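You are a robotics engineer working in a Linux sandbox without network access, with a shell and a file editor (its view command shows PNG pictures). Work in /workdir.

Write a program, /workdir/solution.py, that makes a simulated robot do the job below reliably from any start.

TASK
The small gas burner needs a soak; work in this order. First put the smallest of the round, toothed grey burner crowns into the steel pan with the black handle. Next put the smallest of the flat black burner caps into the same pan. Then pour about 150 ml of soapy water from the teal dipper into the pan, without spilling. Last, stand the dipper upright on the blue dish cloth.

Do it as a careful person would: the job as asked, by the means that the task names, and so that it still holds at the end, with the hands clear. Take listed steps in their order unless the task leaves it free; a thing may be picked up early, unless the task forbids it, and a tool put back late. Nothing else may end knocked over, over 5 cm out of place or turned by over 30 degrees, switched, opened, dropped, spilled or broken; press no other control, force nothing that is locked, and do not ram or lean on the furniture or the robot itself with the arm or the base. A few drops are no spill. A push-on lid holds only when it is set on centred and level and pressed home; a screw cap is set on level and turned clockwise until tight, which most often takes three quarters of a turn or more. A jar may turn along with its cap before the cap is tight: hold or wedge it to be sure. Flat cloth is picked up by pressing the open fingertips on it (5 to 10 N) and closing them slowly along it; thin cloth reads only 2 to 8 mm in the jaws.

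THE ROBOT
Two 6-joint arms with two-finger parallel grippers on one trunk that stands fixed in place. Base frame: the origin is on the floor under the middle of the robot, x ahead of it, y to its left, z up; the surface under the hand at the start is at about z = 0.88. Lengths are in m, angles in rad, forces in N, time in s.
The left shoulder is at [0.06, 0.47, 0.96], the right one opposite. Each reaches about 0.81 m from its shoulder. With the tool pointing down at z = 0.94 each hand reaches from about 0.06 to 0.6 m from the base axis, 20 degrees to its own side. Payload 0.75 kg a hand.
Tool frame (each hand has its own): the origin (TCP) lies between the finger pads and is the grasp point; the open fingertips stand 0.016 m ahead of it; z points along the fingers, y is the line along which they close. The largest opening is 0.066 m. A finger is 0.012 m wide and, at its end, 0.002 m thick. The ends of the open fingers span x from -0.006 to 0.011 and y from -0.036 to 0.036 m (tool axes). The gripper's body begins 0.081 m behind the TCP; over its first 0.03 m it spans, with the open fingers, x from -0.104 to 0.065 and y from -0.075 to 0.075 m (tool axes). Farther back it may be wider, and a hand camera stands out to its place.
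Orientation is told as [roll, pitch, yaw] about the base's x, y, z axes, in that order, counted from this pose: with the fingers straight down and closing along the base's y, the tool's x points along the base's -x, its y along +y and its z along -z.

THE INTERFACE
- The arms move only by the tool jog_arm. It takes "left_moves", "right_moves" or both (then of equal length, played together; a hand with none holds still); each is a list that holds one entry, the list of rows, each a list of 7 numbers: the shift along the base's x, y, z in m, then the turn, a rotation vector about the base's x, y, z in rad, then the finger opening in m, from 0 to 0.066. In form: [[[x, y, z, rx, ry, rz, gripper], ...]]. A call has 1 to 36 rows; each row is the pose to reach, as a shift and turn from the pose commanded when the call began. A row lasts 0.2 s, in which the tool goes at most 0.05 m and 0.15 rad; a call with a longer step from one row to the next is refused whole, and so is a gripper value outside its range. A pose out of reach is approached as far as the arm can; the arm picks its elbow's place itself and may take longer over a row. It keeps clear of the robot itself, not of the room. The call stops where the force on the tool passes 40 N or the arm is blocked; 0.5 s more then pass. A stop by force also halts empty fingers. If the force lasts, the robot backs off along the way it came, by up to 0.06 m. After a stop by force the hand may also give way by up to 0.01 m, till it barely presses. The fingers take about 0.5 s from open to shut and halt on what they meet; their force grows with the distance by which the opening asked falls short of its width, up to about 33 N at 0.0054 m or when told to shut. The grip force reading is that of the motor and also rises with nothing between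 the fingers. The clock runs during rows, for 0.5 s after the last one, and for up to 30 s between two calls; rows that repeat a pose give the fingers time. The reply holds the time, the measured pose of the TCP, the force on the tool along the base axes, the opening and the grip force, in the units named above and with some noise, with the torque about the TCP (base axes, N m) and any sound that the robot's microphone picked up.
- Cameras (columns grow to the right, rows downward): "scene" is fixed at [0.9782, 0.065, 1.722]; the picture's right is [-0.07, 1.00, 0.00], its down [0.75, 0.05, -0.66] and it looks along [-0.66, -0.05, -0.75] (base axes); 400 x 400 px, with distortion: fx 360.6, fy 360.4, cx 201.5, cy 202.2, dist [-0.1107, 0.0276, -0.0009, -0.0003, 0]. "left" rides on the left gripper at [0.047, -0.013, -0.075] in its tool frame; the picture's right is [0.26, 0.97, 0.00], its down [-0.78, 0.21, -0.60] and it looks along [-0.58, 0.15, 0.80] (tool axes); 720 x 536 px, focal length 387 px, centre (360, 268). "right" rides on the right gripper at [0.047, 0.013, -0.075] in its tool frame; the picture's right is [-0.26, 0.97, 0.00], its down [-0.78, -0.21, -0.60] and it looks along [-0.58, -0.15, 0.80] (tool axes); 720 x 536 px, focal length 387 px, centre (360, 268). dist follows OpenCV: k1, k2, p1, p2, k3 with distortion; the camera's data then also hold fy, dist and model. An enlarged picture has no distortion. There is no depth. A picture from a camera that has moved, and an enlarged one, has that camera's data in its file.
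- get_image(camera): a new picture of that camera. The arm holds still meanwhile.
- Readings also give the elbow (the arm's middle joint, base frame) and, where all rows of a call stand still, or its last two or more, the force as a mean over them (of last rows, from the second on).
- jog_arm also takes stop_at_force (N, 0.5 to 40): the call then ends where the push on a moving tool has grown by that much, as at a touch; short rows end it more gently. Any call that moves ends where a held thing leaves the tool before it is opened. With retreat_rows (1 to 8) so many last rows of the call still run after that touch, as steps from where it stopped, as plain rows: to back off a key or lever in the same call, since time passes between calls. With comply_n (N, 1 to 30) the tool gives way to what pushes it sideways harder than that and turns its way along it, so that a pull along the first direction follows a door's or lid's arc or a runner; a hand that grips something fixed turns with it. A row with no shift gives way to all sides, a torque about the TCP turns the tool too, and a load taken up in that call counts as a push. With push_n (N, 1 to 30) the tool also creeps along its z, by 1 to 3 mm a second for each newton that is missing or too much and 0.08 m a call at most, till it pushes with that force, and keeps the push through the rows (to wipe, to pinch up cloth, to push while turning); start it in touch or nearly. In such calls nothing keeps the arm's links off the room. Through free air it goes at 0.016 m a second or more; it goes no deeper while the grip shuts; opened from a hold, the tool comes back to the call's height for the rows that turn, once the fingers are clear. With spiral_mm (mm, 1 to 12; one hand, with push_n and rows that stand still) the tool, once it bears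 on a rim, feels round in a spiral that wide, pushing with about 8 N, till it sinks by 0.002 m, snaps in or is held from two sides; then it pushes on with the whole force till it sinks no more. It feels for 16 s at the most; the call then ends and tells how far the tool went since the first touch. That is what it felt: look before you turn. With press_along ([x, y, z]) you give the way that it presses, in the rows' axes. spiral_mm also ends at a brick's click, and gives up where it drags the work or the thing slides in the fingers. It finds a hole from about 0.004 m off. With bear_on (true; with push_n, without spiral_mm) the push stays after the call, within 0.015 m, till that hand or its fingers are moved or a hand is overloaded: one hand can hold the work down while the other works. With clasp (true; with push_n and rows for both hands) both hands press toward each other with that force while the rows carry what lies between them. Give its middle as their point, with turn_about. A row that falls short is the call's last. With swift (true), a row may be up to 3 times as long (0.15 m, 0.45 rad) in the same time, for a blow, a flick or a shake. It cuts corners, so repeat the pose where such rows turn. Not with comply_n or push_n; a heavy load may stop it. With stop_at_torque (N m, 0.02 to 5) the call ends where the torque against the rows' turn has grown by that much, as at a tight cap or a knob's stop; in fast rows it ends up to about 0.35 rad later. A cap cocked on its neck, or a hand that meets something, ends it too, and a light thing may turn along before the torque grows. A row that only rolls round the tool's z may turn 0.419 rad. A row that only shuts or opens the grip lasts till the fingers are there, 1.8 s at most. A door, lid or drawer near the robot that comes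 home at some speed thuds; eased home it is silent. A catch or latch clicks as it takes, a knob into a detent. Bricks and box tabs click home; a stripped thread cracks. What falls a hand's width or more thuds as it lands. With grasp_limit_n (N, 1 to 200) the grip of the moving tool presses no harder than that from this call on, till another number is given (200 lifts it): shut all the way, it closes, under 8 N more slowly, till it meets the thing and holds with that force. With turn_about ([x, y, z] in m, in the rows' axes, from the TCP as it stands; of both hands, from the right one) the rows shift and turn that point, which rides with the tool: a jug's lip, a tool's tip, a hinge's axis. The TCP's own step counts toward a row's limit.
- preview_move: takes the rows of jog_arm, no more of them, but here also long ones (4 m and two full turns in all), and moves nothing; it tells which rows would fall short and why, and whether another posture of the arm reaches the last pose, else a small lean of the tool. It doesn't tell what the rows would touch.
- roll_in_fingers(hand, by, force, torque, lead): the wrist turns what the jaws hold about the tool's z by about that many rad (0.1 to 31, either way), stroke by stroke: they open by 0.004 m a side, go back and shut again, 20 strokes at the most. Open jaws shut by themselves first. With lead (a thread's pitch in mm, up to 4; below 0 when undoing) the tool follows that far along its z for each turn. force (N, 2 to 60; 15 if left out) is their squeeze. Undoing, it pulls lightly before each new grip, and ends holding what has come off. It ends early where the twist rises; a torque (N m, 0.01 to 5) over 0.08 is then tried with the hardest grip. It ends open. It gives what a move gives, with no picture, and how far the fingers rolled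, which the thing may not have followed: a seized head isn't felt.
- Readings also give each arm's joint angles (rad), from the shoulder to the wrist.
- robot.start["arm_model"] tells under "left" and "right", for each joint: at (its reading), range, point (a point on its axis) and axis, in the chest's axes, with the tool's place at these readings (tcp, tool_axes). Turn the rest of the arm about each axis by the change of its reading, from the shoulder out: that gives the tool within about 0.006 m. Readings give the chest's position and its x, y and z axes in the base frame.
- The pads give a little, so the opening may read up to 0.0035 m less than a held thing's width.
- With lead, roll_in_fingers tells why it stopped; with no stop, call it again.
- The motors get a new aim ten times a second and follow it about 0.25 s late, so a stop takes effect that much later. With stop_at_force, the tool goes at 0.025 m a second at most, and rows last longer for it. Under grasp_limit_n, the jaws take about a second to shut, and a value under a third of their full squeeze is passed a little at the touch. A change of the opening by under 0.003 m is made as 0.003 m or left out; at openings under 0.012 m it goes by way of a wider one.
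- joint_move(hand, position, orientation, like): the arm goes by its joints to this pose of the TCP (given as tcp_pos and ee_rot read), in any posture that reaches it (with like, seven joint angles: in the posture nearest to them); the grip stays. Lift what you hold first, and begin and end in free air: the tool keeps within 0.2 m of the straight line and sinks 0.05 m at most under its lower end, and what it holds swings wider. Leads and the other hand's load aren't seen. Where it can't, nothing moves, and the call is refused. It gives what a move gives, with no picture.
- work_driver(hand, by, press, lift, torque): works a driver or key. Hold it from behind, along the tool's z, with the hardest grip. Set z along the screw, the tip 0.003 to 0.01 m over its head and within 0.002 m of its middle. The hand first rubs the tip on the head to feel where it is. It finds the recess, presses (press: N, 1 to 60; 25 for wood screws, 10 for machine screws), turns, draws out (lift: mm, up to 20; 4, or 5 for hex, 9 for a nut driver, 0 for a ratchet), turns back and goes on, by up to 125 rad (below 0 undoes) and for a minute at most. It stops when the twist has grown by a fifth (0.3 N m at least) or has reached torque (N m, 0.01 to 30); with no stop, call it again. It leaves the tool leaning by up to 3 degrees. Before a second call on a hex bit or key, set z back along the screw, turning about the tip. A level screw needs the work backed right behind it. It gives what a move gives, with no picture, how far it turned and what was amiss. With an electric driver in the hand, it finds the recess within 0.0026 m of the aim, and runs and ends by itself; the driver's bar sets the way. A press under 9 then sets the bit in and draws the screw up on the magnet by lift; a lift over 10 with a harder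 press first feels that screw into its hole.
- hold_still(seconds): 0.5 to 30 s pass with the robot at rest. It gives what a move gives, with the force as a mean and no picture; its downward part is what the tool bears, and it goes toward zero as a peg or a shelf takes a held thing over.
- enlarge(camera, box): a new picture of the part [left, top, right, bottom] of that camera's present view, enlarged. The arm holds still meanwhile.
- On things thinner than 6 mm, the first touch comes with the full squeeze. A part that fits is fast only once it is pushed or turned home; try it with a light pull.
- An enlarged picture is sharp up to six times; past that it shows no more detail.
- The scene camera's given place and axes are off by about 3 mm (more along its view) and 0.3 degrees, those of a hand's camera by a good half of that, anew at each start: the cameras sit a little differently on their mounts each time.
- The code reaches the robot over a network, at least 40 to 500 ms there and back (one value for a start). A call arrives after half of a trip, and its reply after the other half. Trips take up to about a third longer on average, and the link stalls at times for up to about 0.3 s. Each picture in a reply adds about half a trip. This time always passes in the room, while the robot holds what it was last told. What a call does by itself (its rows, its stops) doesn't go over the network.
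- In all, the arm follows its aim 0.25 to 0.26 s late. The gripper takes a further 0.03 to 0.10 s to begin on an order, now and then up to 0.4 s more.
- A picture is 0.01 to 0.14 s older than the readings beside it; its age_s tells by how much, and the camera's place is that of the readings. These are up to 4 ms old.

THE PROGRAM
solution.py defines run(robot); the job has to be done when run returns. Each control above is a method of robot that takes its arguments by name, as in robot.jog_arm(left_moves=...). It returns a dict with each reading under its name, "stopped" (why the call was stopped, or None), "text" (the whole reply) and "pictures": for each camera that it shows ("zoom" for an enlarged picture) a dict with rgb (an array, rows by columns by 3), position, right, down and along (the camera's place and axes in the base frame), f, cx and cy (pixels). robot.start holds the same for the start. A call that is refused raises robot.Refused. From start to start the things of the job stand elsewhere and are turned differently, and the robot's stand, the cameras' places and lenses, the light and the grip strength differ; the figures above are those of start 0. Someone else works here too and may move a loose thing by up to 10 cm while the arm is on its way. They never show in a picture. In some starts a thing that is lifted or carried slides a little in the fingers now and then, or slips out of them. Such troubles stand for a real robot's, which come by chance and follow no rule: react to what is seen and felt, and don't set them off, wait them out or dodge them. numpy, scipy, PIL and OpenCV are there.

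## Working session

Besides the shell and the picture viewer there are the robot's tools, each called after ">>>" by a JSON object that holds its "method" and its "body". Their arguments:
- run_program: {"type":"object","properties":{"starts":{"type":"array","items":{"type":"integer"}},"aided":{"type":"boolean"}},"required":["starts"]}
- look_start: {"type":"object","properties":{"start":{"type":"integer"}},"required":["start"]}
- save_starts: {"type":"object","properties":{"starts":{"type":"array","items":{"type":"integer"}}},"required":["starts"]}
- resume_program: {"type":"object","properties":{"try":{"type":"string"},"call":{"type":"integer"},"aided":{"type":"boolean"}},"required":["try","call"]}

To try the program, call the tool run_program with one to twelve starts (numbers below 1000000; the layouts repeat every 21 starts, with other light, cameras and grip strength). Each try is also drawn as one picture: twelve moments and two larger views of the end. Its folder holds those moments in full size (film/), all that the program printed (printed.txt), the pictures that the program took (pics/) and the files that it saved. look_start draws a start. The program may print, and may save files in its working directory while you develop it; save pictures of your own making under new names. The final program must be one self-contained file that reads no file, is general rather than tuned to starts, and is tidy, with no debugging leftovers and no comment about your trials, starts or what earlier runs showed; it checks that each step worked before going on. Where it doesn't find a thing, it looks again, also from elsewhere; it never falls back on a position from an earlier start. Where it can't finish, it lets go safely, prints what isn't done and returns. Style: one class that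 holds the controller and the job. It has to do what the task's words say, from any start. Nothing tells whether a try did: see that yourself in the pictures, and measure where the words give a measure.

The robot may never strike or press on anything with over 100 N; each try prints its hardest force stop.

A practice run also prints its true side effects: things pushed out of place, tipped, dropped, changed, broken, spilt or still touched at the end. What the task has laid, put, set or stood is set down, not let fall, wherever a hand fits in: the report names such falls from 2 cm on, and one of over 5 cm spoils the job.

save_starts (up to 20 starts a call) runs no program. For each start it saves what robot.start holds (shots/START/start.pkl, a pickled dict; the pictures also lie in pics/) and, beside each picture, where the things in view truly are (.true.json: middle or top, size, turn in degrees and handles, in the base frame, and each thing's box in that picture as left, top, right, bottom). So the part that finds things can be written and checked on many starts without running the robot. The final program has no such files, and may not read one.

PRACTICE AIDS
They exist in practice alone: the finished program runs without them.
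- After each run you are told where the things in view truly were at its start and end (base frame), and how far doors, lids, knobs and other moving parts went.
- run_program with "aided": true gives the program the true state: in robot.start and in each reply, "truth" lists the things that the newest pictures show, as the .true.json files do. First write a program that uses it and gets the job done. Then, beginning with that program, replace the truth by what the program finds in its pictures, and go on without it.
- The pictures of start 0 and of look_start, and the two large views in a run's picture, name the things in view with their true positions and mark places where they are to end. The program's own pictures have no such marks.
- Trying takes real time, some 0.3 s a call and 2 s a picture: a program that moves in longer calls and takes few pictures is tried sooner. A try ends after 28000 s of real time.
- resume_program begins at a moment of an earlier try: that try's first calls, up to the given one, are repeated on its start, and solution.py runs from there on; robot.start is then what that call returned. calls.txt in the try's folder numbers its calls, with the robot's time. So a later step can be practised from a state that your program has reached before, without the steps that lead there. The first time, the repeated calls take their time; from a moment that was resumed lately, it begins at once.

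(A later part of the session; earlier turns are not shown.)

View /tmp/m.png

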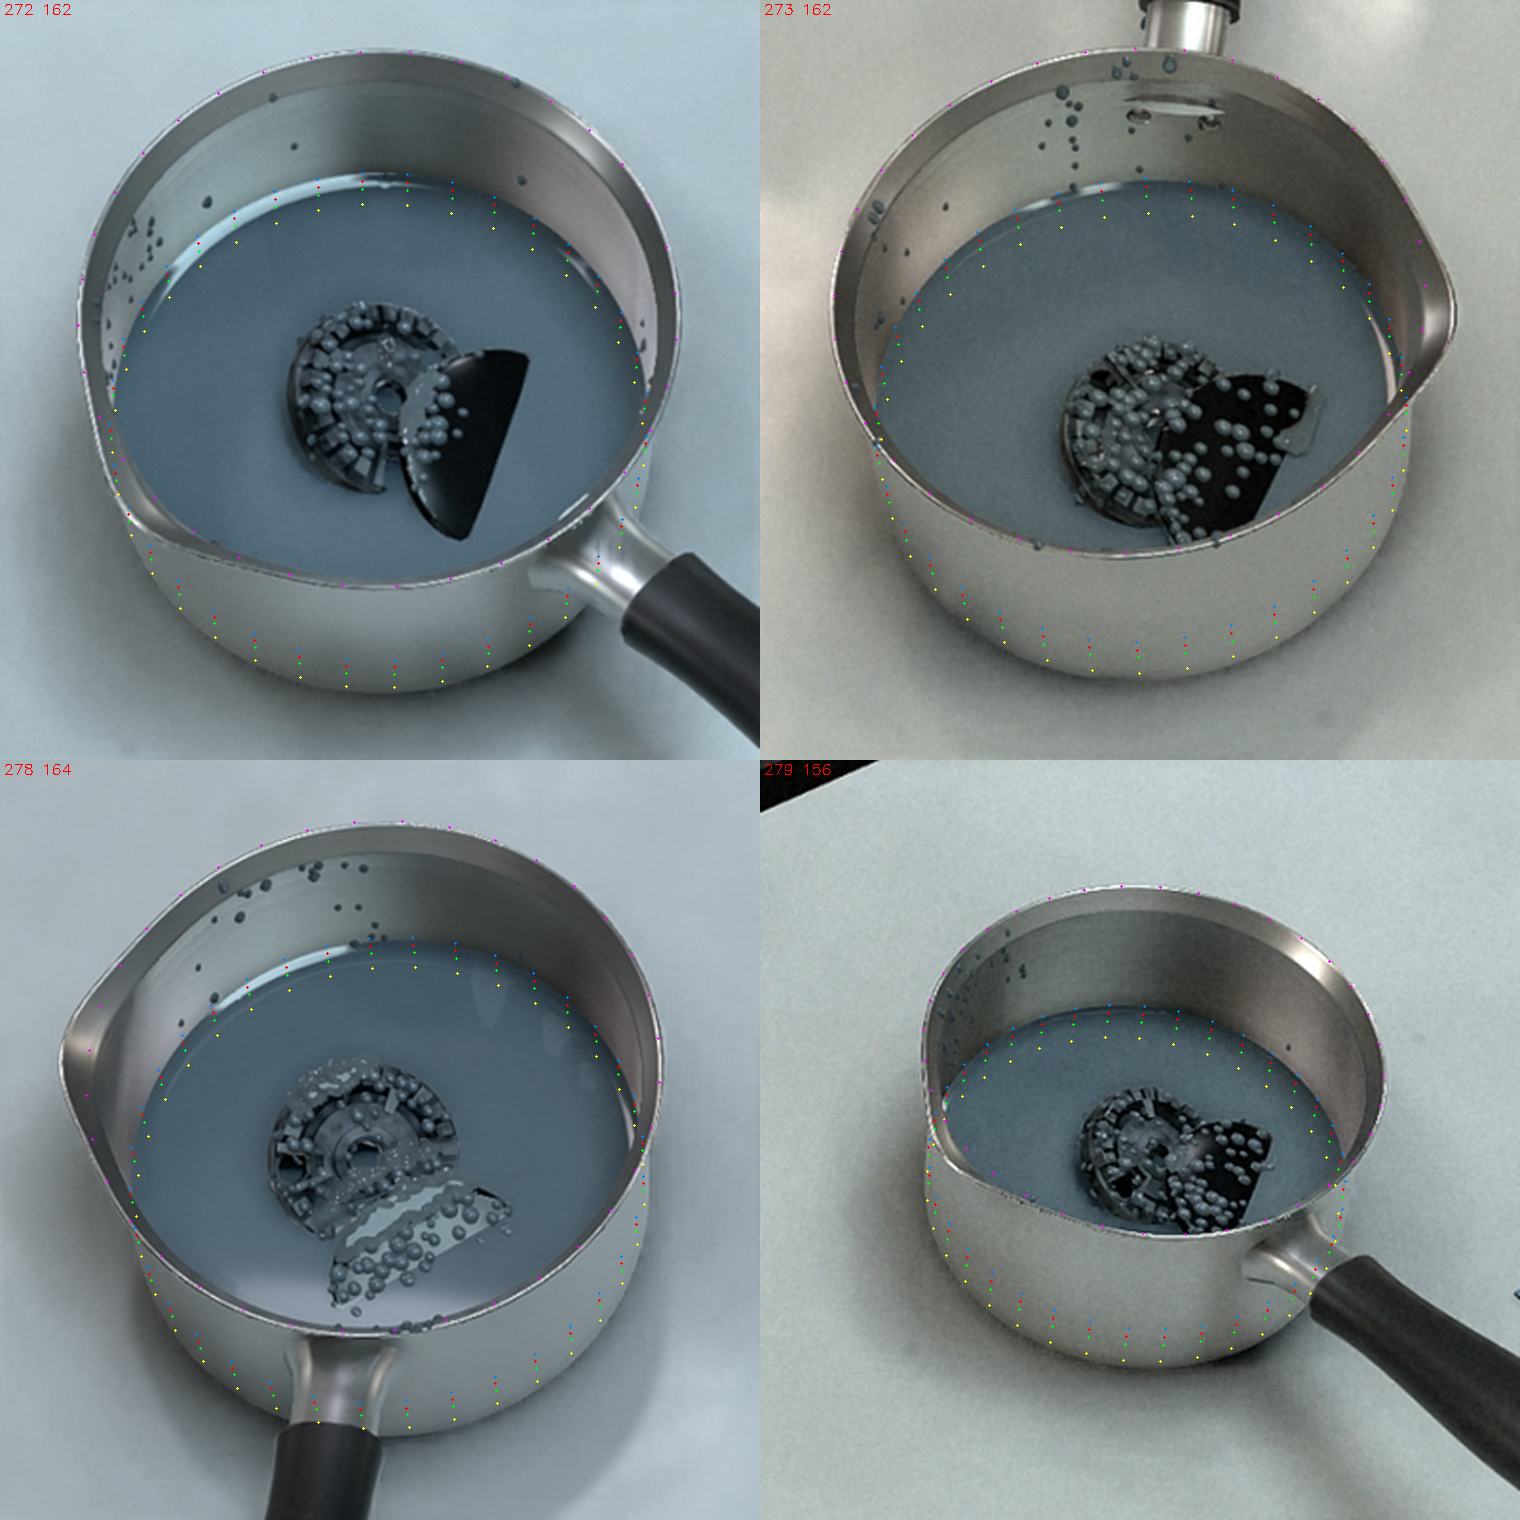

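```bash
cd /workdir; cmp solution.py runs/068_start283/solution.py && cmp solution.py runs/067_start260/solution.py && echo "identical to the file of both batches"; python - <<'EOF'
import ast,re
s=open('solution.py').read(); t=ast.parse(s)
names=[n.name for n in ast.walk(t) if isinstance(n,ast.FunctionDef)]+[x.id for n in t.body if isinstance(n,ast.Assign) for x in n.targets if isinstance(x,ast.Name)]
print('unused:',[n for n in names if len(re.findall(r'\b'+n+r'\b',s))<2 and n!='__init__'])
print('classes:',[n.name for n in t.body if isinstance(n,ast.ClassDef)],'| file access/truth:',re.findall(r'\bopen\(|pickle|truth|imread|np\.load',s),'| longest line',max(map(len,s.split('\n'))))
EOF
grep -H 'Trying' runs/06[78]_start*/printed.txt | sed 's#runs/0.._start##; s#/printed.txt:Trying again##'
```

```text
identical to the file of both batches
unused: []
classes: ['Soak'] | file access/truth: [] | longest line 120
260: the hand does not see the crown where it was thought to be.
265: the cap is not where it was.
265: the fingers missed the cap.
266: the cap is not where it was.
266: the dipper slid in the hand.
266: the dipper slid in the hand.
272: the pan is not where it was.
273: the fingers missed the cap.
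273: the cap slipped out of the hand.
273: the cap slipped out of the hand.
273: the fingers missed the cap.
275: the cap is not where it was.
278: the cap slipped out of the hand.
279: the crown is not where it was.
280: the crown is not where it was.
```

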